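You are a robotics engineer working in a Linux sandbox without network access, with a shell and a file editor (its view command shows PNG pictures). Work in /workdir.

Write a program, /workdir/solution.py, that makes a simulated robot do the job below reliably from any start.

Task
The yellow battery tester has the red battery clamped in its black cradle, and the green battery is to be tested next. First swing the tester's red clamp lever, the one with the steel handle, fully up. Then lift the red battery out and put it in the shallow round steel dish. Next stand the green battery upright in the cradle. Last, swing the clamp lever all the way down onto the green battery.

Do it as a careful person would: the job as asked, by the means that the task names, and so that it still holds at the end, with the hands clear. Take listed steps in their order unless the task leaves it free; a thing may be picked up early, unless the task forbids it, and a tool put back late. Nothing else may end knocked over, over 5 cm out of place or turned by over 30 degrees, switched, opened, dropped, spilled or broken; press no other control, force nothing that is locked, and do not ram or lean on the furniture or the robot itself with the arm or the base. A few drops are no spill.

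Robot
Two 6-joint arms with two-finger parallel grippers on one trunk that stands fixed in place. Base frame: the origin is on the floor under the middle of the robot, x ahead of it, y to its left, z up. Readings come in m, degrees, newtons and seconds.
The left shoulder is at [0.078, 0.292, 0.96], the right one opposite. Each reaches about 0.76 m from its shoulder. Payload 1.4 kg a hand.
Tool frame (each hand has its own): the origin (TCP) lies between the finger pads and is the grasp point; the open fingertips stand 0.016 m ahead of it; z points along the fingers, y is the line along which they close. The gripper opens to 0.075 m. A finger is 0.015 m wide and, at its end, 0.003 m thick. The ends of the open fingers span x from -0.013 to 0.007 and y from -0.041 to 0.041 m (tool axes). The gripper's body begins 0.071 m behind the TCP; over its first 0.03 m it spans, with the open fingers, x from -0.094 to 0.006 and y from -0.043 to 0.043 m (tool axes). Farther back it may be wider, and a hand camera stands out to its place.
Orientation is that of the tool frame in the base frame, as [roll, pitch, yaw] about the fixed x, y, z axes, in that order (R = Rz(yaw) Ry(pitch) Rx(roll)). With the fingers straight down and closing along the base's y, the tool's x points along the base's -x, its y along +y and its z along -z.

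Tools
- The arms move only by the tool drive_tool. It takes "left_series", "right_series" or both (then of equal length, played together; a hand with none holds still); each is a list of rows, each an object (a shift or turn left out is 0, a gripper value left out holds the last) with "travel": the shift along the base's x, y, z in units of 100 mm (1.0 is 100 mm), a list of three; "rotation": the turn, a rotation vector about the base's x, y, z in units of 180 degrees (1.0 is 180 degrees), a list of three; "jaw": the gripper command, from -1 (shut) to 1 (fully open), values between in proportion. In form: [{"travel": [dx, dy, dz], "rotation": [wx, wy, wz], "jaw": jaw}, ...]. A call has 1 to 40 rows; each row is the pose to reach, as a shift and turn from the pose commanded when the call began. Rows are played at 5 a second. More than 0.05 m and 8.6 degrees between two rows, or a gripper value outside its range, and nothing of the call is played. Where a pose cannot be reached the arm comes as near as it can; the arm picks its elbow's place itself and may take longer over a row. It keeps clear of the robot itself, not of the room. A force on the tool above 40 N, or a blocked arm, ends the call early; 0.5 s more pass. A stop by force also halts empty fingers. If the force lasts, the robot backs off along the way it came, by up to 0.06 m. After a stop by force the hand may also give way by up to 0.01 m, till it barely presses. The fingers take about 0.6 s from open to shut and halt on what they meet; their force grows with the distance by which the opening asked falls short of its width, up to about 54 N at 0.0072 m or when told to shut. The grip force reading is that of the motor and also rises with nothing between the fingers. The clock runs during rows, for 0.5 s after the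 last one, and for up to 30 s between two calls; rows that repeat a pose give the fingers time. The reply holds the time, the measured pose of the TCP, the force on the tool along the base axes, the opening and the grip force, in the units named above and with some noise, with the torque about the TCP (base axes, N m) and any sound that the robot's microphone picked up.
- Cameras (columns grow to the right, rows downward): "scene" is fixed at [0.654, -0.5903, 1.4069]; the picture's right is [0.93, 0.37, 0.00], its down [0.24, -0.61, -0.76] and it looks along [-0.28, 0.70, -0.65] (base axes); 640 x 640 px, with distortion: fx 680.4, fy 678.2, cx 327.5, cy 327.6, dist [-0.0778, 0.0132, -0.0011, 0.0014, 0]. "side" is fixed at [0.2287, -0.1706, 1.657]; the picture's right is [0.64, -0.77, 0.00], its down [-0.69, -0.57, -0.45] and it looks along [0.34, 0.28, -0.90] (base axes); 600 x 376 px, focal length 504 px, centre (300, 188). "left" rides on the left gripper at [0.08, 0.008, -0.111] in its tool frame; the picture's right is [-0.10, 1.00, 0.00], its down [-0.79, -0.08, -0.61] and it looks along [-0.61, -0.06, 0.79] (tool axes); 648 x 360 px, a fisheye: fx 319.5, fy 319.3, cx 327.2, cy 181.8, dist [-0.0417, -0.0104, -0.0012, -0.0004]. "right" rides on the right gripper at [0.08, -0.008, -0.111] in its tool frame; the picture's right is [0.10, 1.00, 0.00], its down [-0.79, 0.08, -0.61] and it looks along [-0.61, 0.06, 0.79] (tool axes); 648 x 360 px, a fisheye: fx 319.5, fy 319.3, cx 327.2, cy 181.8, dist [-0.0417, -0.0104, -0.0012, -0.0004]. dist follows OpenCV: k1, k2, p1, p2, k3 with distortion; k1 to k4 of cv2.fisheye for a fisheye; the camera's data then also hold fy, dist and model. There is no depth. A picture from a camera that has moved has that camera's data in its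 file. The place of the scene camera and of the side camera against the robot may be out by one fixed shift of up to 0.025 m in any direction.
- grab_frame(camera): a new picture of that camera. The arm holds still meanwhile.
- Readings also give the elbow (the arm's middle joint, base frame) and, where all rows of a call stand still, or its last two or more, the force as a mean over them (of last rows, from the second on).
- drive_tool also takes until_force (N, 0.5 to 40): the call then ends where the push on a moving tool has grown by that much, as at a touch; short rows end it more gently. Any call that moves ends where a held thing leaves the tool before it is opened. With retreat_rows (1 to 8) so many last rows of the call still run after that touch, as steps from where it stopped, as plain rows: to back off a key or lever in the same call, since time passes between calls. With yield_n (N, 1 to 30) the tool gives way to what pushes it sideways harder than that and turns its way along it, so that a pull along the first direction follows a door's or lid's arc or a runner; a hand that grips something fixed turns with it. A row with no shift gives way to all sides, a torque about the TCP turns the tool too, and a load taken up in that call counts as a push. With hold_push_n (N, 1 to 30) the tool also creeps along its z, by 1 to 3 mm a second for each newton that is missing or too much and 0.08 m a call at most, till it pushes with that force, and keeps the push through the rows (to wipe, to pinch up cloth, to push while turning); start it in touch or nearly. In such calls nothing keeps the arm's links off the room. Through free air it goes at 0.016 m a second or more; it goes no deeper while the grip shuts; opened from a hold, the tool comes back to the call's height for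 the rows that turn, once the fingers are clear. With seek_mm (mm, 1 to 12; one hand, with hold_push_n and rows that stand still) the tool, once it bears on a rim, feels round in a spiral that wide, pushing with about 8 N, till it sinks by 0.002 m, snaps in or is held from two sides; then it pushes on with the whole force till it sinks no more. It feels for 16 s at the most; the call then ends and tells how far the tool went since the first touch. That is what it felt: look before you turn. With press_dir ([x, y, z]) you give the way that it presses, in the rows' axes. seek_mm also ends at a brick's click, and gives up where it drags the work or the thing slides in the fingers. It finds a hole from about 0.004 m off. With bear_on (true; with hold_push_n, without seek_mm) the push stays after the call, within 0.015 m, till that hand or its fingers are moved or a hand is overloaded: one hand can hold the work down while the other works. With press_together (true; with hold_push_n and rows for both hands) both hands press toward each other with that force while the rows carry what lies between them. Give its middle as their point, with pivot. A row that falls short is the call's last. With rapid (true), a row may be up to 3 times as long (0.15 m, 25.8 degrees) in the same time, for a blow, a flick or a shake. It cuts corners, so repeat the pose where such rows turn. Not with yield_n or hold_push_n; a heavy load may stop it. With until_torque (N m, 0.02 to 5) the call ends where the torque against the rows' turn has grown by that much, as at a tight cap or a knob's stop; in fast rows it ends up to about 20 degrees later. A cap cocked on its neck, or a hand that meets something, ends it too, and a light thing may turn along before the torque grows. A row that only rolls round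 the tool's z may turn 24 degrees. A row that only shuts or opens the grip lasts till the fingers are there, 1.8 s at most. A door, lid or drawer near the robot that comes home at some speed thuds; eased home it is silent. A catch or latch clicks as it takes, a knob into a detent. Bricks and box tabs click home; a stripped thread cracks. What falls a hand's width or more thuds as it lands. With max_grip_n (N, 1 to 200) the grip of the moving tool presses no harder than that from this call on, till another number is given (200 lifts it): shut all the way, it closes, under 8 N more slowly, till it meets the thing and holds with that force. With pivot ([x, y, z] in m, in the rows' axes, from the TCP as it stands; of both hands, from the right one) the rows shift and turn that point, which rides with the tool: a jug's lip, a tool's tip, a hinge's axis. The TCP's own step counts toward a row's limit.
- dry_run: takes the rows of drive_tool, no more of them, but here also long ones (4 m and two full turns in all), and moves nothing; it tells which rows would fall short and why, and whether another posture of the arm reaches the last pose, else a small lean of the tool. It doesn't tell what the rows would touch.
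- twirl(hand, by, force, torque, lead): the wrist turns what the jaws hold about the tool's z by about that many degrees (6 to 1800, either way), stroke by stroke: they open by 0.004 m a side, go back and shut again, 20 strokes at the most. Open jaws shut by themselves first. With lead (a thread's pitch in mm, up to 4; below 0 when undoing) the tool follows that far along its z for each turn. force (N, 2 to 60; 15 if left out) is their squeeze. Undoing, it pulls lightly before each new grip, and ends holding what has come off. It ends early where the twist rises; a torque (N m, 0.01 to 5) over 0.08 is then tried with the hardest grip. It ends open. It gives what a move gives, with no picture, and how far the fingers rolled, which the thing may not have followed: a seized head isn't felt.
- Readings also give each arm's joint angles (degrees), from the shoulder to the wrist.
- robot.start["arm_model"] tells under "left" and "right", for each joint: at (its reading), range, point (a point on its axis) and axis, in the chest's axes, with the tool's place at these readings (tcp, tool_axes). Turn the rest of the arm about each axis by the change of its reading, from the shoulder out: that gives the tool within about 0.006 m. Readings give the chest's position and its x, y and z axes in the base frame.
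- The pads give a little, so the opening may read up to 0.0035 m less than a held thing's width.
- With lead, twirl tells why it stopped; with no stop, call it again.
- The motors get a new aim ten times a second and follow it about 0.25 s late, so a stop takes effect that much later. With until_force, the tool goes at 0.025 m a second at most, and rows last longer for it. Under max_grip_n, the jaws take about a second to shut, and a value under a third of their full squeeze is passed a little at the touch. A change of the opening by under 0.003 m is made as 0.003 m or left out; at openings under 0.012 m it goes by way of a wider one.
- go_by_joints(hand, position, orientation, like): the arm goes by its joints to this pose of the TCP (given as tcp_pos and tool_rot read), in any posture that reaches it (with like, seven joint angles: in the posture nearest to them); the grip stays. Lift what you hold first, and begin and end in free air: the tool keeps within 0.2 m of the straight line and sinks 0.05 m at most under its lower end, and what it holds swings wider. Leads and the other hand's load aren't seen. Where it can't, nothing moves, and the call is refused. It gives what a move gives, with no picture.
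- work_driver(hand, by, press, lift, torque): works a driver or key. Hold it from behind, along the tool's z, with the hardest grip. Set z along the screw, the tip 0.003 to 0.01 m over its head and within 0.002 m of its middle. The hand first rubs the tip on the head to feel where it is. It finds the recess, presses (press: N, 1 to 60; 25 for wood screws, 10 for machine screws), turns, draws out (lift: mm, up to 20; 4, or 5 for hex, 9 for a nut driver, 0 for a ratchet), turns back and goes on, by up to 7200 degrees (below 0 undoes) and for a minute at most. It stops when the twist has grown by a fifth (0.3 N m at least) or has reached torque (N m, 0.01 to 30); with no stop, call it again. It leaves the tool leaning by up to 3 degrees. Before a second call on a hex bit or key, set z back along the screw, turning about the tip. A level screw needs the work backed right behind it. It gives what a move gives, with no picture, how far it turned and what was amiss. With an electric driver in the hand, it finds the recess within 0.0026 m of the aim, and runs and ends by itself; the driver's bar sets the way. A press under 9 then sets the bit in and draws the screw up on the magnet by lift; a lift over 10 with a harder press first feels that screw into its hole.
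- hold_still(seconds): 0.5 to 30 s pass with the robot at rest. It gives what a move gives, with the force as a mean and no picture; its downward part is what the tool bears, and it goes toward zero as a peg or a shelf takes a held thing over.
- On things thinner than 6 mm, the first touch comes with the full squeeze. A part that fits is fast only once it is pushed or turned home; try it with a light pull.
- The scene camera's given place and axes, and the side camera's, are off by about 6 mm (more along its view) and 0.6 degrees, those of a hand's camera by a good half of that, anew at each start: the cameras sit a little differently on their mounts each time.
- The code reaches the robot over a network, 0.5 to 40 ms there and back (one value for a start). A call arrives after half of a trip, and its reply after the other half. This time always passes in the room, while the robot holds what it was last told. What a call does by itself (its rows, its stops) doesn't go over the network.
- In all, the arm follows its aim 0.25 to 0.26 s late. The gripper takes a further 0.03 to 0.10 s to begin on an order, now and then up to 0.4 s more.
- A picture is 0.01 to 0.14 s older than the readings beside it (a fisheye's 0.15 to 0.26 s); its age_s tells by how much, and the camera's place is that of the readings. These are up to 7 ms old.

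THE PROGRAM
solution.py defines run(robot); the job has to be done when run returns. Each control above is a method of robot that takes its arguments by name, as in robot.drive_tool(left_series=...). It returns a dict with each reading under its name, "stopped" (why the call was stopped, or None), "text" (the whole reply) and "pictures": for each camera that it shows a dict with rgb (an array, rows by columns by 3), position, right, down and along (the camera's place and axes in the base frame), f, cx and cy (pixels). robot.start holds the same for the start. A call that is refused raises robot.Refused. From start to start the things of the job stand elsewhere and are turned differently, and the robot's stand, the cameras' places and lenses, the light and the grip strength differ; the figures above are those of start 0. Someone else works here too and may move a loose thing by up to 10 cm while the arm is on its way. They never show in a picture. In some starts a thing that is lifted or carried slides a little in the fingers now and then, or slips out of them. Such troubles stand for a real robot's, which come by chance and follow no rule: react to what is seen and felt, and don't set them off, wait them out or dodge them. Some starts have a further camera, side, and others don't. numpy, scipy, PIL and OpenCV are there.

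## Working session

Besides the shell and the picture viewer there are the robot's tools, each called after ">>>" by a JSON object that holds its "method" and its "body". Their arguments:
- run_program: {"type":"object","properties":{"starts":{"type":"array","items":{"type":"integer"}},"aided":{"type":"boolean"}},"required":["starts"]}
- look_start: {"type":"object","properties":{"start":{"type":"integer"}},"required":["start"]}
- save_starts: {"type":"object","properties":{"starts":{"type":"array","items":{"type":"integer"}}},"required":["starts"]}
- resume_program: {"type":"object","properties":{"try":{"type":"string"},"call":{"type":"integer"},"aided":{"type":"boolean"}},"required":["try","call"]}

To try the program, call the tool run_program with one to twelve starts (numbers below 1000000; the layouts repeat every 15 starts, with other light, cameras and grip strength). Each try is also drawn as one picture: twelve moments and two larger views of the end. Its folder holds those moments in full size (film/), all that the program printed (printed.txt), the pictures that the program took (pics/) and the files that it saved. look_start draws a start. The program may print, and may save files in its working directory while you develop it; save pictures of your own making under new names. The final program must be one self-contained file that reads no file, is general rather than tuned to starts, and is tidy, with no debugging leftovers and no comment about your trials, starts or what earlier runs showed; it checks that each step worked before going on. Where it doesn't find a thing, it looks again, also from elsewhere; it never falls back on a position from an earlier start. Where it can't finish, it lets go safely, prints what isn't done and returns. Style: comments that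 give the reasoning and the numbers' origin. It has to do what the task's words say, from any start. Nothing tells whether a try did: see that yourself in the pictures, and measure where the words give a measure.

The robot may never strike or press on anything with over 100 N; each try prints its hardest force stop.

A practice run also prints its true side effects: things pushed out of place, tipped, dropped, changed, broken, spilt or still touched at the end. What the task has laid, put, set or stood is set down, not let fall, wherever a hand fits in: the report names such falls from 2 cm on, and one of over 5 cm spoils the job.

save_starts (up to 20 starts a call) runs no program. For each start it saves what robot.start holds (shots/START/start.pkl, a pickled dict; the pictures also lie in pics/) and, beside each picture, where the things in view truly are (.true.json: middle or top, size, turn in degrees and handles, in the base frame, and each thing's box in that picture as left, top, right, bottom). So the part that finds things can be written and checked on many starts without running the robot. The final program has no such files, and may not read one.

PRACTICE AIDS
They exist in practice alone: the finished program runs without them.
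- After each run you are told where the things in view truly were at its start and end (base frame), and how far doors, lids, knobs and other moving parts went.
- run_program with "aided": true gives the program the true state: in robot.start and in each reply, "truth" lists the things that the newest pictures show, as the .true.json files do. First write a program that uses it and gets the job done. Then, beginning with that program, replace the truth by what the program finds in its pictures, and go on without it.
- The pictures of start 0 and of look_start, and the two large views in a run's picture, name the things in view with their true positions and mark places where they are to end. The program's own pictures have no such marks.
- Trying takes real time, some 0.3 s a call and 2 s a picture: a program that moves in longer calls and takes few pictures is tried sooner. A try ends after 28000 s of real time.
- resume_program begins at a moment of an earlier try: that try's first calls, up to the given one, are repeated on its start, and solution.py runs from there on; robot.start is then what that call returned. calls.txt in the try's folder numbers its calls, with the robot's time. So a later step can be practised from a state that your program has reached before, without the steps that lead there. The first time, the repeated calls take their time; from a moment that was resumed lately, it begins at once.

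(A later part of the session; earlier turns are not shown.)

```bash
cd /workdir; sed -n 1,400p parts/70_job.py
```

```text
# ---------------------------------------------------------------- the job

# Each hand waits beside the bench's near edge, out of the other's way and of the cameras' sight.
HOME = {"left": pose((0.25, 0.42, 1.03), aim(15, 20)), "right": pose((0.25, -0.42, 1.03), aim(15, -20))}
# Places (x, |y|, z, tilt, yaw) from which a hand's camera overlooks the bench.
LOOKOUTS = [(0.36, 0.2, 1.02, 15, -15), (0.5, 0.3, 1.02, 15, -45), (0.27, 0.1, 1.05, -10, 0)]

FINGERTIP = np.array([0.006, 0.0, 0.0165])  # the shut fingers' lowest corner when they lean
# Free yellow top to hold the tester down by: between cradle and test button, or beyond the button.
HOLD_SPOTS = np.array([[-0.018, -0.049, TESTER_TOP], [0.007, -0.107, TESTER_TOP]])
BUTTON_AND_CRADLE = np.vstack([solid.cloud for solid in TESTER if solid.corners[:, 2].max() > 0.03])
HOLD_FORCE = 13.0  # N; with the tester's own 4.5 N that outweighs 1.4 N m at the hinge
# Grips on the lever: its point, the point between the pads that takes it, and the width there.
Grip = namedtuple("Grip", "lever tool width")
PLATE = Grip((-0.043, 0.0, 0.001), (-0.002, 0.0, 0.007), 0.0172)  # the red plate's end, by its sides
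HANDLE = Grip((-0.044, 0.0, 0.022), (-0.003, 0.0, 0.003), 0.007)  # the handle's near leg, by its sides
BOTH_LEGS = Grip((-0.029, 0.0, 0.0185), (0.0, 0.0, 0.0), 0.04)  # the handle's length, from the left
LEVER_SHUT = 1.2  # degrees, lying on a battery's nub
LEVER_CATCH = 8.0  # the catch acts below this angle
PRESS_DOWN = np.array([0.25, 0.0, -1.0])  # leaning toward the post, against the closing torque's tipping
STEEPEST = 78  # degrees from straight down at which the hand's camera still hangs 4 cm over the bench
# Free bench to set a battery down on meanwhile: where the hand works the lever from.
BEFORE_TESTER = [(-0.09, y, 0.0) for y in (0.03, -0.04, 0.1)]
MOST_TORQUE = 1.5  # N m; the stiffest catch, 25 N at the handle, takes 1.05


class Job:
    def __init__(self, robot):
        self.robot = robot
        self.hands = self.left, self.right = Hand(robot, "left"), Hand(robot, "right")
        self.left.other, self.right.other = self.right, self.left
        self.bench = Bench(self.hands)
        self.tester_touched = False  # since a fixed camera last saw it
        self.catch = 0.0  # the torque last used on a stiff catch
        self.cameras = {name: None for name in ("scene", "side") if name in robot.start["pictures"]}
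        for hand in self.hands:
            hand.see(robot.start["pictures"][hand.side])

    # ------------------------------------------------------------ looking

    def fixed_view(self, name):
        view = View(self.robot.grab_frame(camera=name)["pictures"][name], name)
        view.blockers = [(gripper(hand.opening) + HAND_BODY, hand.pose) for hand in self.hands]
        if self.cameras[name] is not None:
            view.T = self.cameras[name]
        return view

    def hand_view(self, hand):
        view = hand.see()
        view.blockers.append((gripper(hand.other.opening) + HAND_BODY, hand.other.pose))
        return view

    def sight(self, hand, needed=True, close=False):
        """Corrects a hand's pose by where its camera sees the tester; returns the corrected view.

        close: from near the lever the yellow body is out of sight, so what stands on it counts too.
        """
        bench, view = self.bench, self.hand_view(hand)
        parts = ["lever", *filter(bench.seated, bench.cells)] if close else []
        model = TESTER + [solid for solids, T in bench.things(*{"tester", *bench.cells} - {*parts}) if close
                          for solid in placed(solids, inv(bench.tester) @ T)]
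        slack = [0.01] * 3 + [3] * 3 if hand.located else [0.025] * 3 + [4] * 3
        T, share, count = view.locate(model, bench.tester, slack, bench.things("tester", *parts),
                                      80 if close or not hand.located else 40)
        fix = bench.tester @ inv(T)
        # A hand's error changes by up to 2 cm with its posture; a bigger jump means that the tester has been moved.
        jump = np.linalg.norm(gap(hand.pose, fix @ hand.pose)[0])
        if share < 0.55 or count < 40 or jump > (0.025 if hand.located else 0.06):
            if needed:
                hand.located = False
                raise Trouble(f"the {hand.side} camera doesn't see the tester where it was")
            return view
        hand.correct(fix @ hand.pose)
        view.T, view.blockers[0] = fix @ view.T, (view.blockers[0][0], hand.pose)
        return view

    def all_views(self):
        """The fixed cameras first, then the hands' cameras from one lookout after another."""
        for name in self.cameras:
            yield self.fixed_view(name)
        for x, y, z, tilt, yaw in LOOKOUTS:
            for hand, side in ((self.left, 1), (self.right, -1)):
                if not hand.carrying and not (hand.other.carrying and hand.other.position[1] * side > -0.1):
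                    self.travel(hand, pose((x, side * y, z), aim(tilt, side * yaw)), WIDEST)
                    view = self.hand_view(hand) if self.bench.tester is None else self.sight(hand, needed=False)
                    self.park(hand)
                    yield view

    def survey(self):
        """Finds everything anew; later views are taken only while something is missing or doubtful."""
        bench, taken, more = self.bench, [], self.all_views()

        def search(finder, *args, sure=0.0):
            best = None
            for i in range(len(self.cameras) + 2 * len(LOOKOUTS)):
                taken.extend(islice(more, i + 1 - len(taken)) if i >= len(taken) else [])
                found = finder(taken[i], *args) if i < len(taken) else None
                best = max(filter(None, (best, found)), key=lambda find: find[1], default=None)
                if best and best[1] > sure - 0.04 * i:
                    break
            return best and best[0]

        tester = search(self.spot_tester)
        if tester is None:
            raise Trouble("the tester isn't to be seen")
        if bench.tester is None or not self.tester_touched and apart(tester[:3, 3], bench.tester[:3, 3]) > 0.025:
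            bench.home = tester  # where someone else has put it, it is to stay
        bench.move_tester(tester)
        self.tester_touched = False
        if any(T is None for T in self.cameras.values()):
            taken.extend(islice(more, max(0, len(self.cameras) - len(taken))))
            for view in taken:
                self.register(view)
        angle = search(self.spot_lever)
        if angle is None:
            raise Trouble("the lever isn't to be seen")
        bench.angle = angle
        for paint in bench.cells:
            if all(hand.carrying != paint for hand in self.hands):
                bench.cells[paint] = search(self.spot_cell, paint, sure=0.7)
        bench.dish = search(self.spot_dish, sure=0.58)

    def spot_tester(self, view):
        bench = self.bench
        if view.fisheye:
            slack = [0.03, 0.03, 0.012, 3, 3, 20]
        elif self.cameras[view.camera] is None:
            slack = [0.03, 0.03, 0.02, 0.7, 0.7, 20]
        else:
            slack = [0.03, 0.03, 0.001, 0.2, 0.2, 20]
        found = None
        if bench.tester is not None:
            T, share, count = view.locate(TESTER, bench.tester, slack, bench.things("tester"), 20)
            found = (T, count) if share > 0.8 and count > 50 else None
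        seated = "red" if bench.tester is None else next(filter(bench.seated, bench.cells), None)
        found = found or find_tester(view, bench.angle, seated, slack)
        if found and self.cameras.get(view.camera) is None:
            view.T = upright(found[0]) @ inv(found[0]) @ view.T
        return found and (upright(found[0]), found[1])

    def register(self, view):
        """A fixed camera's stated place is out by up to 3 cm: the tester, once found, gives the true one."""
        bench = self.bench
        if view.camera in self.cameras and self.cameras[view.camera] is None:
            T, share, count = view.locate(TESTER, bench.tester, [0.03] * 3 + [0.7] * 3, bench.things("tester"))
            if share > 0.7 and count > 40:
                view.T = self.cameras[view.camera] = bench.tester @ inv(T) @ view.T

    def spot_lever(self, view):
        return find_lever(view, self.bench.tester, self.bench.things("lever"))

    def spot_cell(self, view, paint):
        """Looks for a battery in the cradle, and else anywhere; where it was before counts for more."""
        bench, others = self.bench, self.bench.things(paint)
        found = fit_cell(view, paint, seat(bench.tester), others, 0.002, 1.0, 4)
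        if found and apart(found[0][:3, 3], bench.tester[:3, 3]) < 0.007:
            return found[0], found[1] + 0.2
        candidates = [(T, merit + 0.06 * (lean(T) < 20)) for T, merit in find_cells(view, paint, others)]
        found = bench.cells[paint] is not None and fit_cell(view, paint, bench.cells[paint], others, 0.004, 2.0, 6)
        if found:  # a wrong guess of standing or lying isn't to outlast a better sight, though
            candidates.append((found[0], found[1] + 0.03 + 0.06 * (lean(found[0]) < 20)))
        found = max(candidates, key=lambda fit: fit[1], default=None)
        return found and (bench.grounded(view, found[0]), found[1])

    def spot_dish(self, view):
        """Other edges on the bench score up to 0.48 as a ring; less will do where the dish was before."""
        place, score = find_dish(view, self.bench.things())
        if place is not None and self.bench.dish is not None and apart(place, self.bench.dish) < 0.01:
            score += 0.15
        return (place, score) if score > 0.5 else None

    # ------------------------------------------------------------ getting about

    def ease(self, hand, T, obstacles, opening, rise=0.0):
        """From 0 to 1: how freely a hand gets to a pose, from behind and from above; below 0 it doesn't."""
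        poses = [T, backed(T, 0.025), backed(T, 0.06), shifted(T, rise * UP)]
        spare = hand.spare(poses).min() / 8
        if spare < 0:
            return spare
        room = min(clearance(gripper(opening)[1:], poses, obstacles, BENCH - 0.008),  # fingertips may go low
                   clearance(HAND_BODY, poses, obstacles, BENCH + 0.004))
        return min(spare, 0.15 if self.bench.among_tools([T]) else 1, (room - 0.003) / 0.009)

    def easiest(self, hand, poses, obstacles, opening, also=lambda T: T, least=0.0):
        """The first of these poses that the hand gets to freely, and to `also` of it; else the best, or None."""
        best = (least - 0.05, None)
        for T in poses:
            ease = min(self.ease(hand, P, obstacles, opening) for P in (T, also(T)))
            if ease > best[0] + 0.05:
                best = (ease, T)
            if ease > 0.95:
                break
        return best[1]

    def ways(self, hand, target):
        """Lists of waypoints to a pose, from the low and short ones to the high ones."""
        start = hand.pose

        def raised(T, height, slant=0.0):
            rise = max(BENCH + height - T[2, 3], 0)
            return shifted(T, rise * (UP - slant * T[:3, 2] * (1, 1, 0)))

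        if hand.carrying:
            half = part_way(start, target, 0.5)[:3, :3]
            front = apply(self.bench.tester, [(-0.07, -0.04, 0), (-0.1, -0.08, 0), (-0.07, 0.04, 0)])
            for height in (max(start[2, 3], target[2, 3]) - BENCH, 0.13, 0.2):
                up, over = raised(start, height), raised(target, height)
                yield [up, over, target]
                for via in front:
                    yield [up, pose((*via[:2], up[2, 3]), half), over, target]
        else:
            if apart(start[:3, 3], target[:3, 3]) < 0.13:
                yield [target]
            # Over longer ways an empty hand stays above the tallest tools about.
            for height, slant in product((0.16, 0.22), (0.5, 0.0, 1.2)):
                up, over = raised(start, height, slant), raised(target, height, slant)
                yield [up, over, target]
                yield [up, *hand.sweep(up, over), target]
        for lift in (0, 6, 12, 20) if hand.carrying else (15, 25):
            yield hand.sweep(start, target, lift)

    def travel(self, hand, target, opening=None):
        """Takes a hand to a pose by the first way that it reaches and that clears the known things."""
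        bench, start = self.bench, hand.pose
        solids = hand_solids(max(hand.opening, opening or 0))
        if hand.carrying:
            solids = solids + [Solid("plain", apply(hand.cell, CELL[hand.carrying][0].corners[::3]))]
        obstacles = bench.obstacles(hand)
        room = min(0.012, clearance(solids, [start, target], obstacles) - 0.002)
        options = [(way, between(start, way, 0.012)) for way in self.ways(hand, target)]
        if hand.carrying:  # should it slip, it mustn't land on the test button
            button = apply(bench.tester, BUTTON)
            options.sort(key=lambda option: min(apart(T[:3, 3], button) for T in option[1]) < 0.04)
        options.sort(key=lambda option: bench.among_tools(option[1]))
        for way, poses in options:
            spare = hand.spare([start] + poses)
            if spare[1:].min() > min(spare[0], spare[-1], 1) - 1 and clearance(solids, poses, obstacles) > room:
                return hand.go(*way, within=0.008, step=0.015 if hand.carrying else 0.03, opening=opening)
        raise Trouble(f"the {hand.side} hand finds no clear way")

    def back_off(self, hand, distance, rise=0.0):
        """Draws a hand back along its fingers; where the arm can't, more toward its shoulder."""
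        start = shifted(hand.pose, rise * UP)
        inward = unit((hand.arm.points[0] - hand.position) * (1, 1, 0))
        ends = [shifted(backed(start, distance * (1 - share / 2)), distance * share * inward) for share in (0, 0.5, 1)]
        hand.move(start, ends[np.minimum(hand.spare(ends), 0).argmax()], step=0.01)

    def park(self, hand):
        if np.linalg.norm(hand.position - HOME[hand.side][:3, 3]) > 0.04:
            self.travel(hand, HOME[hand.side])

    def get_clear(self, hand):
        if hand.gripping and not hand.carrying:
            hand.release()
        if hand.position[2] < BENCH + 0.16 and self.bench.tester is not None:
            near = clearance(hand_solids(hand.opening), [hand.pose], self.bench.obstacles(hand)) < 0.015
            hand.relax()
            if near:
                self.back_off(hand, *((0.0, 0.03) if hand.carrying else (0.04, 0.012)))

    def withdraw(self):
        """Lets go of whatever isn't being carried and gets both hands clear of the things."""
        for hand in self.hands:
            self.attempt(self.get_clear, hand)
        for hand in self.hands:
            if not hand.carrying and not self.attempt(self.park, hand):
                self.attempt(self.back_off, hand, 0.04, 0.03)
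                self.attempt(self.park, hand)

    # ------------------------------------------------------------ the lever

    def hold_tester(self, left_poses):
        """The tester is lighter than its catch is stiff, so the right hand's fingertips press it down."""
        hand, bench = self.right, self.bench
        obstacles = np.vstack([bench.obstacles(hand, "tester"), apply(bench.tester, BUTTON_AND_CRADLE)]
                              + [apply(T, solid.cloud) for T in left_poses for solid in hand_solids(0.064)])
        for spot in apply(bench.tester, HOLD_SPOTS):
            touch = self.easiest(hand, [with_point(bench.tester[:3, :3] @ aim(tilt, yaw), FINGERTIP, spot)
                                        for tilt in (38, 45, 52) for yaw in (35, 50, 20, 65, 5)],
                                 obstacles, 0.0, lambda T: shifted(T, 0.03 * UP), least=0.3)
            if touch is not None:
                break
        else:
            raise Trouble("the right hand has no room to hold the tester")
        if not hand.located:
            self.travel(hand, shifted(backed(touch, 0.11), 0.05 * UP), WIDEST)
            self.sight(hand)
        self.travel(hand, shifted(backed(touch, 0.06), 0.03 * UP), WIDEST)
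        self.sight(hand)
        hand.go(shifted(backed(touch, 0.02), 0.02 * UP), opening=0.0, within=0.004)
        self.sight(hand)
        hand.go(shifted(touch, 0.008 * UP), step=0.008, within=0.003)
        self.sight(hand)
        hand.move(shifted(touch, -0.002 * UP), step=0.004, touching=True)
        # Leaning the push along the fingers spares the weak wrist, and friction still holds it.
        # The links bend under the load, so the push is renewed from where the hand has got to.
        push = HOLD_FORCE * (0.3 * unit(touch[:3, 2] * (1, 1, 0)) - UP)
        for share in (0.4, 1):
            tip = apply(hand.pose, FINGERTIP)
            if apart(tip, spot) > 0.008 or abs(tip[2] - spot[2]) > 0.008:
                raise Trouble("the fingertips didn't come to rest on the tester")
            hand.move(hand.pose, touching=True, push=share * push)

    def face_lever(self, side=False):
        """Brings the left hand before or beside the lever, and measures the angle unless it shows edge on."""
        hand, bench = self.left, self.bench
        place, yaw = ((-0.03, 0.075, 0.165), -58) if side else ((-0.075, 0, 0.155), 0)
        lookout = self.easiest(hand, [bench.tester @ pose(place, aim(tilt, yaw)) for tilt in (38, 45, 52, 28, 60)],
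                               bench.obstacles(hand), WIDEST)
        if lookout is None:
            raise Trouble("the left hand has no room to look at the lever")
        if not hand.located:
            self.travel(hand, shifted(backed(lookout, 0.03), 0.01 * UP), WIDEST)
            self.sight(hand)
        self.travel(hand, lookout, WIDEST)
        if self.tester_touched:
            self.follow_tester()
        bench.angle = (self.spot_lever(self.sight(hand)) or [bench.angle])[0]

    def follow_tester(self):
        """A hand on the lever drags the light tester by as much as its own error; the fixed cameras tell."""
        found = next(filter(None, (self.spot_tester(self.fixed_view(name)) for name in self.cameras)), None)
        if found:
            self.bench.move_tester(found[0])
        self.tester_touched = False

    def on_lever(self, grip, tilt, yaw=0):
        bench = self.bench
        return with_point(bench.tester[:3, :3] @ aim(tilt, yaw), grip.tool,
                          apply(lever_pose(bench.tester, bench.angle), grip.lever))

    def swung(self, T, degrees, place=None):
        """A hand on the lever, once that has turned and the tester has gone to `place`."""
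        tester = self.bench.tester
        return lever_pose(tester if place is None else place, degrees) @ inv(lever_pose(tester, 0)) @ T

    def near_lever(self, grip, target):
        """Brings the open jaws close to the lever; returns whether they get there after what that look shows."""
        self.travel(self.left, backed(target, 0.04), grip.width + 0.024)
        self.sight(self.left, needed=False, close=True)
        return self.left.spare([target])[0] > 0

    def take_lever(self, grip, target):
        hand = self.left
        hand.go(backed(target, 0.022), step=0.008, within=0.003)
        self.sight(hand, close=True)
        hand.go(target, step=0.005)
        self.tester_touched = True
        # 10 mm short gives the full squeeze, yet can't spin the tester far should the handle slip.
        if abs(hand.grip(grip.width - 0.01) - grip.width) > 0.0045:
            raise Trouble(f"the fingers shut to {hand.opening * 1000:.0f} mm, which isn't the lever's width")

    def leave_lever(self, turned):
        hand, bench = self.left, self.bench
        bench.angle = np.clip(bench.angle + turned, LEVER_SHUT, LEVER_UP)
        hand.release()
        self.back_off(hand, 0.04)

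    def plan_stroke(self, grip, to):
        """The pose at which to grip the lever, and the degrees toward an angle that the hand can then turn it."""
        hand, bench = self.left, self.bench
        obstacles, whole = bench.obstacles(hand, "lever"), to - bench.angle
        best = (0.0, None, 0.0)
        for tilt in range(STEEPEST, 0, -6):
            target = self.on_lever(grip, tilt)
            ease = self.ease(hand, target, obstacles, grip.width + 0.024)
            for by in np.linspace(0, whole, int(abs(whole) / 6) + 2)[1:]:
                if ease < 0.3 or not 0 < tilt - by <= STEEPEST:
                    break
                ease = min(ease, self.ease(hand, self.swung(target, by), obstacles, grip.width + 0.026))
                if ease >= 0.3 and abs(by) + 5 * ease > best[0]:
                    best = (abs(by) + 5 * ease, target, by)
        if best[1] is None:
            raise Trouble("the left hand has no room to turn the lever")
        return best[1:]

    def stroke(self, grip, to, place=None):
        """Turns the lever toward an angle as far as one grip allows, and slides the tester to `place`.

        The hand holds hard and turns with the lever: a torque doesn't drag the tester as a push would.
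        With no place given, the tester goes back toward where it first stood.
        """
        hand, bench = self.left, self.bench
        for _ in range(3):
            target, by = self.plan_stroke(grip, to)
            if self.near_lever(grip, target):
                break
        self.take_lever(grip, target)
        start = hand.pose
        while abs(by) > 6 and hand.spare([self.swung(start, by)])[0] < 0:  # a close look may cost reach
            by -= 3 * np.sign(by)
        places = [part_way(bench.tester, bench.home if place is None else place, s) for s in (1, 0.6, 0.3, 0)]
        place = places[np.minimum(hand.spare([self.swung(start, by, T) for T in places]), 1).argmax()]
        free = max(by, min(0, LEVER_CATCH - bench.angle))
        hand.move(*[self.swung(start, share * free, part_way(bench.tester, place, share))
                    for share in np.linspace(0, 1, int(abs(free) / 3) + 4)], touching=True)
        if by < free:  # into the catch, with as much force as the wrist can spare
            hand.move(self.swung(start, by, place), touching=True, push=place[:3, :3] @ PRESS_DOWN * 7)
```

```bash
cd /workdir; sed -n 400,760p parts/70_job.py; cat parts/95_dev.py
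```

```text
            hand.move(self.swung(start, by, place), touching=True, push=place[:3, :3] @ PRESS_DOWN * 7)
        bench.move_tester(place)
        self.leave_lever(by)

    def side_grip(self, way, place, least):
        """The pose for taking both legs of the handle, were the tester at `place`; None if there is no room.

        The jaws have to be within 14 degrees of square: any more and their squeeze spins the tester.
        """
        hand, bench = self.left, self.bench
        seated = list(filter(bench.seated, bench.cells))
        obstacles = bench.obstacles(hand, "tester", "lever", *seated)
        if clearance(TESTER[:1], [place], obstacles, 0) < 0.008 and not np.allclose(place, bench.tester):
            return None
        poses = [self.swung(self.on_lever(BOTH_LEGS, tilt, yaw), 0, place)
                 for yaw in (-87, -82, -77) for tilt in (66, 60, 72, 54, 78)]
        about = lever_pose(place, 13 if way > 0 else -8) @ inv(lever_pose(place, 0))
        return self.easiest(hand, poses, obstacles, BOTH_LEGS.width + 0.026, lambda T: about @ T, least)

    def work_catch(self, way):
        """Turns the lever out of its catch (+1) or into it (-1), holding the handle by both its legs.

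        A pinch slips at a third of a N m, so it serves only where this grip has no room. The torque grows
        in small steps, each counted from where the hand is, so nothing is wound up when the catch gives.
        """
        hand, bench = self.left, self.bench
        self.face_lever(side=True)
        target = self.side_grip(way, bench.tester, 0.45)
        if target is None:  # at the end of the arm's reach, the tester is first turned a little toward it
            places = [bench.home @ pose(TESTER_MIDDLE + (dx, 0, 0), turn("z", yaw)) @ pose(-TESTER_MIDDLE)
                      for dx, yaw in ((0, 0), (0, 10), (-0.015, 14), (0, 18), (-0.03, 18))]
            place = next((T for T in places if self.side_grip(way, T, 0.8) is not None), None)
            if place is not None:
                self.face_lever()
                self.stroke(HANDLE, bench.angle, place)
                self.face_lever(side=True)
            target = self.side_grip(way, bench.tester, 0.0)
        grip = BOTH_LEGS
        if target is None:
            self.face_lever()
            grip, target = HANDLE, self.easiest(hand, [self.on_lever(HANDLE, tilt) for tilt in (62, 70, 54, 78, 46)],
                                                bench.obstacles(hand, "lever"), HANDLE.width + 0.026,
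                                                lambda T: self.swung(T, 18 if way > 0 else -10))
        if target is None:
            raise Trouble("the left hand has no room to grip the handle")
        if way > 0:
            self.hold_tester([target, backed(target, 0.04), self.swung(target, 15)])
        self.near_lever(grip, target)
        self.take_lever(grip, target)
        start, width = hand.pose, hand.opening
        axis, handle = apply(pose(rotation=bench.tester[:3, :3]), [(0, 1, 0), grip.lever])
        # On the way down, 10 N at the handle for each N m keep the tester from tipping; the rest is torque.
        force = bench.tester[:3, :3] @ PRESS_DOWN * (10 if way < 0 else 0)
        torque = (way - np.cross(handle, force) @ axis) * axis
        # Shutting takes about what opening took; each further try gets more.
        most = MOST_TORQUE if way > 0 else min(self.catch + 0.3, MOST_TORQUE)
        for self.catch in np.arange(0.2, most + 0.05, 0.1):
            hand.move(self.swung(hand.pose, 0.5 * way), touching=True,
                      push=self.catch * force, torque=self.catch * torque)
            turned = np.degrees(gap(start, hand.pose)[1] @ axis)
            # The pads alone give 6 degrees for each N m; closing jaws mean that the handle is slipping.
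            if turned > LEVER_CATCH + 4 or hand.opening < width - 0.002:
                break
        self.leave_lever(turned)

    def raise_lever(self):
        bench = self.bench
        if bench.angle < LEVER_CATCH:
            return self.work_catch(+1)
        self.face_lever()
        for _ in range(5):
            if LEVER_CATCH - 2 < bench.angle < LEVER_UP - 3:
                self.stroke(HANDLE if bench.angle < 25 else PLATE, LEVER_UP + 2)
                self.face_lever()

    def lower_lever(self):
        bench = self.bench
        if bench.angle < LEVER_CATCH + 3:
            return self.work_catch(-1)
        for _ in range(6):
            if bench.angle > LEVER_CATCH + 3:
                self.face_lever()
            if bench.angle > LEVER_CATCH + 3:
                self.stroke(*((PLATE, 25) if bench.angle > 45 else (HANDLE, LEVER_SHUT - 3)))

    # ------------------------------------------------------------ the batteries

    def goal(self, paint, cell):
        """Where a battery is to rest, and whether standing; a fallen red one may lie in the dish."""
        if paint == "red":
            return self.bench.dish + DISH_FLOOR * UP, lean(cell) < 45
        return apply(self.bench.tester, CRADLE_FLOOR * UP), True

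    def headings(self, hand, place, most=45):
        """Yaws for a hand at a place, the most natural first."""
        natural = bearing(place - hand.arm.points[0])
        return [natural + side * turned for turned in range(0, most + 1, 15) for side in (1, -1)][1:]

    def best_rest(self, hand, held, place, standing, obstacles):
        """The easiest pose at which to set down a battery held so: (ease, pose)."""
        best = (-np.inf, None)
        for yaw in self.headings(hand, place, 135):
            T = rest_pose(held, place, yaw, standing)
            ease = self.ease(hand, T, obstacles, min(width_in(held) + 0.027, WIDEST), 0.025)
            if ease > best[0] + 0.05:
                best = (ease, T)
            if ease > 0.95:
                break
        return best

    def grips(self, paint, cell):
        """Every way to take a battery, the steadiest first: ease, hand, (tilt, yaw), and its pose in the tool."""
        for hand in sorted(self.hands, key=lambda hand: apart(hand.arm.points[0], cell[:3, 3])):
            obstacles = self.bench.obstacles(hand, paint)
            if stands(cell):
                grips = product((45, 50, 38, 54, 30, 20), self.headings(hand, cell[:3, 3]))
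            else:  # by its sides, or else by its ends
                grips = [*product((20, 33, 45, 5, -12, -32, -27), (0, 180)), *product((20, 35, 0, 45), (90, -90))]
            for grip in grips:
                T = grip_pose(cell, *grip)
                ease = self.ease(hand, T, obstacles, opening_for(cell, T), 0.03)
                if ease > 0:
                    yield ease, hand, grip, inv(T) @ cell

    def direct_grip(self, paint, cell, least=0.0):
        """The hand and grip with which a battery is best taken straight to its goal, or None."""
        place, standing = self.goal(paint, cell)
        best, rests = (least, None), {}
        for ease, hand, grip, held in self.grips(paint, cell):
            key = (hand.side, *held[:3, 2].round(1))
            if ease > best[0] + 0.05 and not (standing and width_in(held) > CELL_LENGTH):
                if key not in rests:
                    rests[key] = self.best_rest(hand, held, place, standing, self.bench.obstacles(hand, paint))[0]
                if min(ease, rests[key]) > best[0] + 0.05:
                    best = (min(ease, rests[key]), (hand, grip))
            if best[0] > 0.95:
                break
        return best[1]

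    def plan_carry(self, paint):
        """The hand and grip for a battery and, if that can't get it to its goal, a place and yaw to take it anew."""
        bench, cell = self.bench, self.bench.cells[paint]
        direct = self.direct_grip(paint, cell, 0.2)
        if direct:
            return *direct, None
        for _, hand, grip, held in sorted(self.grips(paint, cell), key=lambda way: -round(way[0], 1))[:4]:
            obstacles = bench.obstacles(hand, paint)
            for place in apply(bench.tester, BEFORE_TESTER):
                if np.linalg.norm(obstacles - place, axis=1).min() < 0.05:
                    continue
                for yaw in self.headings(hand, place, 105)[::3]:
                    rest = rest_pose(held, place, yaw, lean(cell) < 45)
                    if self.ease(hand, rest, obstacles, WIDEST, 0.025) > 0.5 and self.direct_grip(paint, rest @ held, 0.6):
                        return hand, grip, (place, yaw, lean(cell) < 45)
        direct = self.direct_grip(paint, cell)
        if direct is None:
            raise Trouble(f"no hand can bring the {paint} battery to its place")
        return *direct, None

    def track_cell(self, hand, paint, shift):
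        """Sees from close by where a loose battery is; returns the view, and whether it was as thought."""
        bench, before = self.bench, self.bench.cells[paint]
        view, others = self.sight(hand, needed=bench.seated(paint)), bench.things(paint)
        found = fit_cell(view, paint, before, others, shift, 3.0 if stands(before) else 6.0)
        if found and np.linalg.norm(gap(found[0], before)[0]) < 3 * shift and stands(found[0]) == stands(before):
            bench.cells[paint] = found[0]
            return view, True
        found = max(find_cells(view, paint, others), key=lambda fit: fit[1], default=None)
        if found is None:
            raise Trouble(f"the {paint} battery isn't where it was")
        bench.cells[paint] = found[0]
        return view, False

    def find_plus(self, paint):
        """Looks at the ends of a fallen battery till it is clear which is to go up."""
        bench = self.bench
        for end, hand in product((0, 180), self.hands):
            cell = bench.cells[paint]
            lookout = self.easiest(hand, [backed(grip_pose(cell, tilt, end + turned), 0.085)
                                          for turned in (0, 25, -25, 45, -45) for tilt in (25, 40)],
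                                   bench.obstacles(hand), WIDEST, least=0.3)
            if lookout is not None:
                self.park(hand.other)
                self.travel(hand, lookout, WIDEST)
                view, _ = self.track_cell(hand, paint, 0.012)
                cell = bench.cells[paint]
                way = 1 if lean(cell) < 45 else plus_end(view, cell, bench.things(paint))
                if way:
                    bench.cells[paint] = cell_pose(cell[:3, 3], way * cell[:3, 2])
                    return
        raise Trouble(f"neither end of the {paint} battery is to be seen")

    def check_grip(self, hand, at_tester=False):
        """Sees how the battery sits in the jaws, since it may slide."""
        paint, view = hand.carrying, self.sight(hand, at_tester)
        found = fit_cell(view, paint, hand.pose @ hand.cell, self.bench.things(paint), 0.005, 5.0)
        if found:
            hand.cell = inv(hand.pose) @ found[0]

    def approach(self, paint):
        """Brings a hand before a battery, planning anew if it turns out to be elsewhere; returns the plan."""
        for _ in range(3):
            if paint == "green" and lean(self.bench.cells[paint]) > 45:
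                self.find_plus(paint)
            hand, grip, aside = self.plan_carry(paint)
            self.park(hand.other)
            self.travel(hand, backed(grip_pose(self.bench.cells[paint], *grip), 0.06), WIDEST)
            if self.track_cell(hand, paint, 0.012)[1]:
                return hand, grip, aside
        raise Trouble(f"the {paint} battery isn't where it was")

    def pick(self, hand, paint, grip):
        bench = self.bench

        def target():
            return grip_pose(bench.cells[paint], *grip)

        width, opening = width_in(inv(target()) @ bench.cells[paint]), opening_for(bench.cells[paint], target())
        for distance, within in ((0.03, 0.003), (0.0, 0.002)):
            hand.go(backed(target(), distance), step=0.01, within=within, opening=opening)
            if not self.track_cell(hand, paint, 0.005)[1]:
                raise Trouble(f"the {paint} battery moved as the hand came near")
        hand.go(target(), step=0.004, within=0.003)
        if abs(hand.grip() - width) > 0.006:
            raise Trouble(f"the fingers shut to {hand.opening * 1000:.0f} mm, which isn't a battery's width")
        hand.cell, hand.carrying = inv(hand.pose) @ bench.cells[paint], paint
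        hand.cell[1, 3] = 0  # the jaws centre it
        hand.go(shifted(hand.pose, 0.026 * UP), step=0.005, within=0.004)
        self.check_grip(hand)

    def lower(self, hand, rest, beyond):
        """Lowers the battery in small steps till it is borne; returns how far above `rest` that was.

        The force reading is too coarse for this, but the soft arm simply stays behind its command:
        10 mm of that is about the battery's weight.
        """
        short = 0.0
        while short < 0.01 and hand.position[2] > rest[2, 3] - beyond:
            height = hand.position[2] - 0.004
            hand.move(shifted(rest, (height - rest[2, 3]) * UP), step=0.004, touching=True)
            missed = hand.position[2] - height
            short = short + missed if missed > 0.0025 else 0.0
        return hand.position[2] - rest[2, 3]

    def let_go(self, hand):
        self.bench.cells[hand.carrying] = self.bench.cell(hand.carrying)
        hand.release()
        self.back_off(hand, 0.05)

    def set_down(self, hand, rest):
        hand.go(shifted(rest, 0.015 * UP), step=0.008, within=0.005)
        self.lower(hand, rest, 0.015)
        self.let_go(hand)

    def put_aside(self, hand, place, yaw, standing):
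        self.travel(hand, shifted(rest_pose(hand.cell, place, yaw, standing), 0.03 * UP))
        self.check_grip(hand)
        self.set_down(hand, rest_pose(hand.cell, place, yaw, standing))

    def plan_rest(self, hand):
        goal = self.goal(hand.carrying, self.bench.cell(hand.carrying))
        ease, rest = self.best_rest(hand, hand.cell, *goal, self.bench.obstacles(hand))
        if ease < 0:
            raise Trouble(f"the {hand.side} hand can't reach the {hand.carrying} battery's place")
        return rest

    def dish_moved(self):
        before = self.bench.dish
        found = next(filter(None, (self.spot_dish(self.fixed_view(name)) for name in self.cameras)), None)
        if not found:
            raise Trouble("the dish isn't to be seen")
        self.bench.dish = found[0]
        return apart(before, found[0]) > 0.008

    def put_in_dish(self, hand):
        for _ in range(3):
            self.travel(hand, shifted(self.plan_rest(hand), (DISH_HEIGHT + 0.012) * UP))
            self.check_grip(hand)
            if not self.dish_moved():
                return self.set_down(hand, self.plan_rest(hand))
        raise Trouble("the dish doesn't stay put")

    def put_in_cradle(self, hand):
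        """The cradle leaves 2.5 mm a side; a battery that meets the rim is tried again a little aside."""
        bench, hover = self.bench, CRADLE_RIM - CRADLE_FLOOR + 0.008
        rest = self.plan_rest(hand)
        yaw = bearing(rest[:3, 1]) - 90
        self.travel(hand, shifted(rest, (hover + 0.01) * UP))
        for aside in ((0, 0), (0, 0), (0, 1), (0, -1), (1, 0), (-1, 0)):
            place = apply(bench.tester, (*0.002 * np.array(aside), CRADLE_FLOOR))
            for _ in range(4):
                self.check_grip(hand, True)
                rest = rest_pose(hand.cell, place, yaw, True)
                foot = apply(bench.cell("green"), -CELL_LENGTH / 2 * UP)
                if apart(foot, place) < 0.0015 and abs(hand.position[2] - rest[2, 3] - hover) < 0.004:
                    break
                hand.go(shifted(rest, hover * UP), step=0.004, within=0.0015)
            if self.lower(hand, rest, 0.008) < 0.007:
                return self.let_go(hand)
            hand.relax()
            hand.move(shifted(hand.pose, 0.008 * UP), step=0.004)
        raise Trouble("the green battery stops on the cradle's rim")

    def bring(self, paint):
        bench = self.bench
        if bench.cell(paint) is None or (paint == "red" and bench.dish is None):
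            raise Trouble(f"the {paint} battery or its place isn't to be seen")
        hand, aside = next((hand for hand in self.hands if hand.carrying == paint), None), None
        if hand is None:
            hand, grip, aside = self.approach(paint)
            self.pick(hand, paint, grip)
        if aside:
            self.put_aside(hand, *aside)
        else:
            (self.put_in_dish if paint == "red" else self.put_in_cradle)(hand)

    # ------------------------------------------------------------ the whole

    def to_do(self):
        """The steps that the last survey shows to be left, in their order."""
        bench, steps = self.bench, []
        if not bench.seated("green") and bench.angle < LEVER_UP - 5:
            steps.append(("swing the lever up", self.raise_lever))
        if not bench.in_dish("red"):
            steps.append(("put the red battery in the dish", lambda: self.bring("red")))
        if not bench.seated("green"):
            steps.append(("stand the green battery in the cradle", lambda: self.bring("green")))
        if not bench.seated("green") or bench.angle > LEVER_SHUT + 2.5:
            steps.append(("swing the lever down", self.lower_lever))
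        return steps

    def attempt(self, step, *args):
        """Runs a step and returns whether it worked; if not, says what was seen."""
        try:
            step(*args)
            return True
        except (Trouble, self.robot.Refused) as trouble:
            print("Trouble:", trouble)
            return False

    def work(self):
        for _ in range(14):
            self.withdraw()
            if self.attempt(self.survey):
                steps = self.to_do()
                if not steps:
                    print("Done.")
                    return
                print("Step:", steps[0][0])
                self.attempt(steps[0][1])


def run(robot):
    Job(robot).work()


# ---- DEV ONLY
import pickle, time, traceback
np.set_printoptions(suppress=True, precision=1, linewidth=200)
LOG = []
def log(*a):
    LOG.append(' '.join(str(x) for x in a))
class Spy:
    def __init__(s, r): s.r = r; s.start = r.start; s.Refused = r.Refused; s.n = 0; s.truth = {}; s.t = 0; s.keep(r.start); s.calls = []
    def keep(s, o):
        for t in o.get('truth', []) or []:
            s.truth[t['name'] + str(t.get('id', ''))] = t
        s.last = o.get('truth', []) or []
    def __getattr__(s, n):
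        def f(**k):
            o = getattr(s.r, n)(**k); s.n += 1; s.keep(o); s.t = o.get('time', s.t)
            if n != 'grab_frame':
                s.calls.append((s.n, k, {a: b for a, b in o.items() if a not in ('pictures', 'truth')}))
                for l in o['text'].split('\n'):
                    if l.strip() and not l.startswith(('left_', 'right_', 'chest', 'time', 'left joints', 'right joints', 'stops so far')): log('      !', l[:160])
            return o
        return f
def tstr(r):
    out = cells = ''
    for t in r.last:
        if t['name'] == 'battery tester contact arm': out += ' LEV %s' % t.get('now')
        if t['name'] == 'battery tester': out += ' TES %s %s t%s' % (t['centre'], t.get('yaw'), t.get('tilt'))
        if t['name'] == 'torch battery': cells += ' B%s t%s' % (t['centre'], t.get('tilt'))
        if t['name'] == 'battery tester test button' and abs(t['now']) > .0002: out += ' BUTTON %s' % t['now']
    return out + cells
def mm(v): return (1000 * np.asarray(v)).round(1)
def wrapm(cls, name, after=None, before=None):
    f = getattr(cls, name)
    def g(self, *a, **k):
        if before: before(self, *a, **k)
        r = f(self, *a, **k)
        if after: after(self, r, *a, **k)
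        return r
    setattr(cls, name, g)
JOB = [None]
def rel(p):
    t = JOB[0].bench.tester
    return mm(apply(inv(t), p)) if t is not None else mm(p)
def a_move(h, r, *w, **k):
    d, rot = gap(h.pose, w[-1])
    log('   %d t%.0f %s move' % (h.robot.n, h.robot.t, h.side[0]), rel(h.position), 'err', mm(-d), np.degrees(-rot).round(1), 'F', h.value('ft_force').round(), 'My %.2f' % h.value('ft_torque')[1], 'op %.1f' % (1000 * h.opening), 'str', np.degrees(h.strain).round(1) if h.strain.any() else '')
wrapm(Hand, 'move', a_move)
wrapm(Hand, 'grip', lambda h, r, *a: log('   %d grip %.1f F %s' % (h.robot.n, 1000 * r, h.value('grip_force'))))
_loc = View.locate
def loc(v, solids, guess, *a, **k):
    r = _loc(v, solids, guess, *a, **k)
    if VERB[0]:
        d, w = gap(guess, r[0])
        log('     %d %s loc %s' % (JOB[0].robot.n, v.camera, 'tester' if solids[0] is TESTER[0] else solids[0].paint), 'sh %.2f n %d' % r[1:], 'd', mm(d), np.degrees(w).round(1), tstr(JOB[0].robot) if solids[0] is TESTER[0] else '')
    if v.fisheye and VERB[0]:
        def pk(th): return [([(x.paint, x.corners.astype(np.float32)) for x in so], T) for so, T in th]
        FULL.append((JOB[0].robot.n, v.camera, v.T.copy(), pk([(solids, guess)]), a[0], pk(a[1]), a[2:], k, pk(v.blockers), r))
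    VIEWS.append((JOB[0].robot.n, v.camera, v.T.copy(), 'tester' if solids[0] is TESTER[0] else solids[0].paint, r[0], guess))
    return r
VERB = [True]; VIEWS = []; FULL = []
View.locate = loc
_fc = find_cells
def find_cells(view, paint, others):
    VERB[0] = False; r = _fc(view, paint, others); VERB[0] = True
    log('     find_cells', view.camera, paint, [(rel(T[:3, 3]), round(T[2, 2], 2), round(m, 2)) for T, m in r]); return r
_fd = find_dish
def find_dish(view, *a, **k):
    r = _fd(view, *a, **k); log('     %d dish' % JOB[0].robot.n, view.camera, r[0] is not None and rel(r[0]), '%.2f' % r[1]); return r
_fl = find_lever
def find_lever(view, *a):
    r = _fl(view, *a); log('     %d lever' % JOB[0].robot.n, view.camera, r and np.round(r, 2).tolist(), tstr(JOB[0].robot)); return r
def a_survey(j, r):
    b = j.bench
    log('SURVEY %d tester' % j.robot.n, mm(b.tester[:3, 3]), '%.1f' % bearing(b.tester[:3, 0]), 'lev %.1f' % b.angle, {p: (None if b.cell(p) is None else (rel(b.cell(p)[:3, 3]), round(lean(b.cell(p))))) for p in b.cells}, 'dish', b.dish is not None and rel(b.dish), 'cpu %.0f' % time.process_time())
wrapm(Job, 'survey', a_survey)
def a_ft(j, r): log('   TESTER off home', mm((j.bench.tester - j.bench.home)[:2, 3]), '%.1f' % (bearing(j.bench.tester[:3, 0]) - bearing(j.bench.home[:3, 0])))
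wrapm(Job, 'follow_tester', a_ft); wrapm(Job, 'survey', a_ft)
wrapm(Job, 'take_lever', before=lambda j, g, T: log('  target tilt %.0f yaw %.0f' % (180 - lean(T), bearing(T[:3, 2]) - bearing(j.bench.tester[:3, 0]))))
for _n in ('hold_tester', 'face_lever', 'take_lever', 'leave_lever', 'work_catch', 'stroke', 'pick', 'lower', 'let_go', 'put_aside', 'find_plus', 'put_in_dish', 'put_in_cradle', 'withdraw'):
    wrapm(Job, _n, before=lambda j, *a, _n=_n, **k: log(' >', _n, [x for x in a if isinstance(x, (int, float, str))]))
wrapm(Job, 'plan_carry', lambda j, r, *a: log(' grip chosen', r[0].side, r[1:]))
wrapm(Job, 'check_grip', lambda j, r, h, *a: log('     held', mm(h.cell[:3, 3]), 'axis', h.cell[:3, 2].round(3).tolist(), 'foot', rel(apply(h.pose @ h.cell, -CELL_LENGTH / 2 * UP)), 'lean %.1f' % lean(h.pose @ h.cell)))
_print = print
def print(*a):
    log('##', *a); _print(JOB[0].robot.n, *a)
def run(robot):
    robot = Spy(robot); job = JOB[0] = Job.__new__(Job)
    try:
        job.__init__(robot); job.work()
    except Exception:
        log(traceback.format_exc()); _print(traceback.format_exc())
    open('log.txt', 'w').write('\n'.join(LOG) + '\n'); pickle.dump(VIEWS, open('views.pkl', 'wb')); pickle.dump(FULL, open('full.pkl', 'wb'))
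    pickle.dump(({a: b for a, b in robot.start.items() if a != 'pictures'}, robot.calls), open('calls.pkl', 'wb'))
```

```bash
cd /workdir; cat dev.py t_plan.py t_lie.py; cat exp/e5.py; cat build.sh lv.sh; ls exp runs
```

```text
import glob,json,pickle,sys,os
for f in sorted(glob.glob('/workdir/parts/[0-8]*.py')): exec(compile(open(f).read(),f,'exec'))
np.set_printoptions(precision=4,suppress=True,linewidth=170)
def loadpic(path):
    p=json.load(open(path+'.json'));p['rgb']=cv2.imread(path+'.png')[:,:,::-1].copy();return p
def truth(s):
    T={}
    for f in glob.glob(f'/workdir/shots/{s%15}/pics/*.true.json'):
        for t in json.load(open(f))['things']:
            n=t['name']
            if n=='torch battery': n='red' if t['centre'][2]>0.82 else 'green'
            T[n]=np.array(t.get('centre',t.get('top')))
    return T
def draw(v,items,z=3,crop=None,flip=None,edges=False):
    im=cv2.resize(np.clip(v.rgb,0,255).astype(np.uint8)[:,:,::-1],None,fx=z,fy=z,interpolation=cv2.INTER_CUBIC)
    allp=[]
    for k,(solids,T) in enumerate(items):
        if edges:
            P,N,C=v.edges(solids,T,items[:k]+items[k+1:]); px=v.project(apply(T,P)) if len(P) else np.zeros((0,2))
        else:
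            px=[v.outline(s,T,2.5) for s in solids]; px=np.vstack([l[3] for l in px if l is not None]+[np.zeros((0,2))])
        allp.append(px)
        for p in px: cv2.circle(im,tuple(((p+.5)*z-.5).round().astype(int).tolist()),1,[(255,255,0),(255,0,255),(0,255,0)][k%3],-1)
    if crop=='auto':
        a=np.vstack(allp);c=(a.min(0)+a.max(0))/2;h=(a.max(0)-a.min(0)).max()/2+8;crop=(c[0]-h,c[1]-h,c[0]+h,c[1]+h)
    if crop is not None:
        x0,y0,x1,y1=[int(c*z) for c in crop];im=cv2.copyMakeBorder(im,900,900,900,900,cv2.BORDER_CONSTANT)[y0+900:y1+900,x0+900:x1+900]
    return im[::-1,::-1] if (v.fisheye if flip is None else flip) else im
def sheet(ims,cols,size,name='v/a.png',labels=None):
    ims=[np.ascontiguousarray(cv2.resize(i,size,interpolation=cv2.INTER_AREA)) for i in ims]
    if labels:
        for i,l in zip(ims,labels): cv2.putText(i,str(l),(4,16),0,0.55,(0,0,0),3);cv2.putText(i,str(l),(4,16),0,0.55,(0,255,255),1)
    while len(ims)%cols: ims.append(np.zeros_like(ims[0]))
    cv2.imwrite('/workdir/'+name,np.vstack([np.hstack(ims[i:i+cols]) for i in range(0,len(ims),cols)]))
# planning test with an ideal arm and ideal sight
from dev import *
import time,copy
class Rb:
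    Refused=KeyError
def fake(s,move=None,seed=0,lying=None):
    rb=Rb();rb.start=pickle.load(open(f'shots/{s}/start.pkl','rb'));tr=truth(s);rng=np.random.default_rng(seed)
    Hand.see=lambda *a:None
    j=Job(rb);b=j.bench;c=tr['battery tester cradle'];j.trace=[]
    b.tester=pose((c[0],c[1],BENCH));b.home=b.tester;b.angle=1.2;b.cells={'red':seat(b.tester),'green':cell_pose(np.r_[tr['green'][:2],BENCH+CELL_LENGTH/2],UP)};b.dish=np.r_[tr['steel parts dish'][:2],BENCH]
    if move:
        for _ in range(200):
            a=rng.uniform(0,6.28);d=rng.uniform(.04,.1)*np.array([np.cos(a),np.sin(a),0])
            g=b.cells['green'][:3,3]+d*(move=='green');di=b.dish+d*(move=='dish');T=shifted(b.tester,d*(move=='tester'))
            dist=lambda p:TESTER[0].distance(apply(inv(T),[[p[0],p[1],BENCH+.01]]))[0]
            if dist(g)>.03 and dist(di)>.07 and apart(g,di)>.09 and di[0]>.27 and g[0]>.25: break
        b.move_tester(T);b.home=T;b.cells['green'][:3,3]=g;b.dish=di
    for h in j.hands:
        h.reply=dict(rb.start);h.located=True
        def mv(*w,h=h,step=.015,touching=False,push=None,torque=None,opening=None):
            ps=between(h.pose,w,step);sp=h.solve([h.pose]+ps)[1]
            if sp[1:].min()<min(sp[0],0)-1.5: raise Trouble('cannot reach '+' '.join(f.name for f in __import__('traceback').extract_stack()[-5:-1]))
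            j.trace.append((h.side,h.spare(ps).min()))
            T=w[-1].copy()
            if h.carrying and touching: T[2,3]=max(T[2,3],h.floor)
            h.reply[h.side+'_tcp_pos']=T[:3,3];h.reply[h.side+'_tool_rot']=Rotation.from_matrix(T[:3,:3]).as_euler('xyz',degrees=True)
            if opening is not None:h.reply[h.side+'_opening']=opening
        def snd(steps,opening=None,h=h,**k):
            if opening is not None:h.reply[h.side+'_opening']=j.width if h.gripping else opening
        h.move=mv;h.send=snd
    j.survey=j.follow_tester=lambda:None;j.sight=lambda *a,**k:None;j.spot_lever=lambda v:(b.angle,1);j.check_grip=lambda *a:None
    j.track_cell=lambda *a:(None,True);dev.plus_end=lambda *a:1
    pk=j.pick
    def pk2(h,paint,grip): j.width=width_in(inv(grip_pose(b.cells[paint],*grip))@b.cells[paint]);pk(h,paint,grip)
    j.pick=pk2;j.dish_moved=lambda *a:False
    pl=j.take_lever;ll=j.leave_lever;j.strokes=[];j.stiff=True
    def p2(p,T): j.width=p.width;j.g=p;pl(p,T);j.strokes.append('%s%d'%({PLATE:'P',HANDLE:'H',BOTH_LEGS:'S%d(%d,%d)/'%(bearing(T[:3,2])-bearing(b.tester[:3,0]),1000*(b.tester-b.home)[0,3],bearing(b.tester[:3,0]))}[p],180-lean(T)))
    def l3(t):
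        if j.g is BOTH_LEGS: t=14 if t>0 else -20
        elif t: t=max(t,7-b.angle)
        ll(t);j.strokes[-1]+='>%d'%b.angle
    j.take_lever=p2;j.leave_lever=l3
    ht=j.hold_tester
    def h2(a): j.width=0;ht(a);T=j.right.pose;j.strokes.append('[%d/%d y%.0f]'%(180-lean(T),bearing(T[:3,2]),1000*(T-b.tester)[1,3]))
    j.hold_tester=h2
    lo=j.lower
    def l2(h,rest,*a): h.floor=rest[2,3];return lo(h,rest,*a)
    j.lower=l2
    j.fixed_view=j.hand_view=lambda *a:None
    cg=j.plan_carry
    def c2(*a):
        r=cg(*a);j.said.append('%s%d/%d%s'%(r[0].side[0],*r[1],'*%d'%r[2][1] if r[2] else ''));return r
    j.plan_carry=c2;j.said=[]
    return j
import dev
if __name__=='__main__':
  move=sys.argv[1] if sys.argv[1]!='-' else None
  for s in (map(int,sys.argv[3:]) if sys.argv[3:] else range(15)):
   for seed in range(int(sys.argv[2])):
    j=fake(s,move,seed+100*s);t0=time.time();b=j.bench;out=[]
    dev.print=lambda *a:out.append(' '.join(map(str,a)))
    where=' T %s G %s D %s'%(b.tester[:2,3].round(2),(b.cells['green']-b.tester)[:2,3].round(2),b.dish[:2].round(2))
    j.work()
    bad=[o for o in out if not o.startswith(('Step','Done'))]
    if bad or not move: print(s,seed,where,*j.said[:3],*j.strokes[:14],'minspare %.0f'%min(t[1] for t in j.trace),out[out.index(bad[0])-1] if bad else '',bad[:1],len(bad),out[-1],'%.0fs'%(time.time()-t0),flush=True)
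# python t_lie.py paint N [layouts]: planning for fallen batteries with an ideal arm
from t_plan import *
paint=sys.argv[1]
for s in (map(int,sys.argv[3:]) if sys.argv[3:] else range(15)):
  for seed in range(int(sys.argv[2])):
    j=fake(s);b=j.bench;rng=np.random.default_rng(seed+1000*s);b.angle=100;t0=time.time();out=[]
    dev.print=lambda *a:out.append(' '.join(map(str,a)))
    a,z=(b.cells['green'][:3,3],b.tester[:3,3]) if paint=='green' else (b.tester[:3,3],b.dish)
    for _ in range(999):
        p=a+(z-a)*rng.uniform()+rng.normal(0,.04,3);br=rng.uniform(-180,180);ax=turn('z',br)[:,0]
        on=TESTER[0].distance(apply(inv(b.tester),[[p[0],p[1],BENCH+.01]]))[0]<-.003
        T=cell_pose(np.r_[p[:2],BENCH+CELL_RADIUS+TESTER_TOP*on],ax)
        pts=np.vstack([apply(b.tester,x.cloud) for x in TESTER]+[DISH_WALL+b.dish])
        if CELL[paint][0].distance(apply(inv(T),pts)).min()>-.0005 and p[0]<b.tester[0,3]+.06 and apart(p,b.dish)>.07 and (paint=='green' or apart(p,b.cells['green'][:3,3])>.05): break
    if paint=='green': b.cells['red']=cell_pose(b.dish+(DISH_FLOOR+CELL_LENGTH/2)*UP,UP)
    b.cells[paint]=T
    td=j.to_do
    j.to_do=lambda:[x for x in td() if paint in x[0]] if len(out)<7 else []
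    j.work()
    bad=[o for o in out if not o.startswith(('Step','Done'))]
    print(s,seed,'T',b.tester[:2,3].round(2),'at',(T-b.tester)[:3,3].round(3),'%d'%br,*j.said[:4],'ms %.0f'%min([t[1] for t in j.trace]+[9]),bad[:1] or '',len(bad) or '','%.0fs'%(time.time()-t0),flush=True)
def work(j):
    j.withdraw(); j.survey(); b=j.bench; h=j.left
    cell=b.cells['green']; grip=(50, j.headings(h,cell[:3,3])[0])
    j.travel(h, backed(grip_pose(cell,*grip),.06), WIDEST); j.track_cell(h,'green',.012); j.pick(h,'green',grip)
    j.put_aside(h, cell[:3,3]*(1,1,0)+BENCH*UP+(0.02,-0.05,0), 75, False)
    j.withdraw(); j.survey()
    cell=b.cells['green']; log('CELL',cell.round(3).tolist())
    for end in (0,180):
        for turned in (0,45,-45):
            T=j.easiest(h,[backed(grip_pose(cell,t,end+turned),.085) for t in (25,40)],b.obstacles(h),WIDEST,least=.3)
            if T is not None:
                j.travel(h,T,WIDEST); j.track_cell(h,'green',.012); log('LOOK',end,turned,j.robot.n)
Job.work=work
cd /workdir; cat parts/[0-9]*.py > solution.py; python3 -c "import solution"
# sh lv.sh RUN FROM TO : compact lever-phase log
python - "$@" <<'P'
import sys,re
run,a,b=sys.argv[1],int(sys.argv[2]),int(sys.argv[3]);n=0;last=''
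for l in open(f'/workdir/runs/{run}/log.txt'):
    l=l.rstrip();m=re.match(r'\s*(?:SURVEY )?(\d+) ',l)
    if m:n=int(m.group(1))
    if not a<=n<=b: continue
    l=re.sub(r' B\[.*','',l); l=re.sub(r'\s+',' ',l)
    if 'lever right None' in l or 'face_lever' in l or 'leave_lever' in l: continue
    m=re.search(r' TES.*',l)
    if m:
        if m.group(0)==last: l=l[:m.start()]
        last=m.group(0)
    if ' move ' in l and len(sys.argv)<5:
        if 'op 74' in l or 'op 75' in l or 'op 35' in l or 'op 36' in l: continue
    print(l[:190])
P
exp:
e1.py
e2.py
e3.py
e4.py
e5.py

runs:
002_start11
003_start13
003_start3
004_start11
004_start3
004_start8
005_start8
006_start13
006_start8
007_start13
007_start8
008_start13
008_start2
008_start8
009_start0
009_start1
009_start13
009_start2
009_start6
009_start9
010_start0
010_start1
010_start13
010_start2
010_start6
010_start9
011_start0
012_start0
013_start0
014_start6
015_start6
016_start0
016_start13
016_start19
016_start29
017_start0
017_start19
017_start29
017_start6
018_start6
019_start0
019_start28
019_start29
019_start6
020_start0
020_start29
020_start30
020_start31
020_start32
020_start33
020_start34
020_start35
021_start1
022_start4
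```

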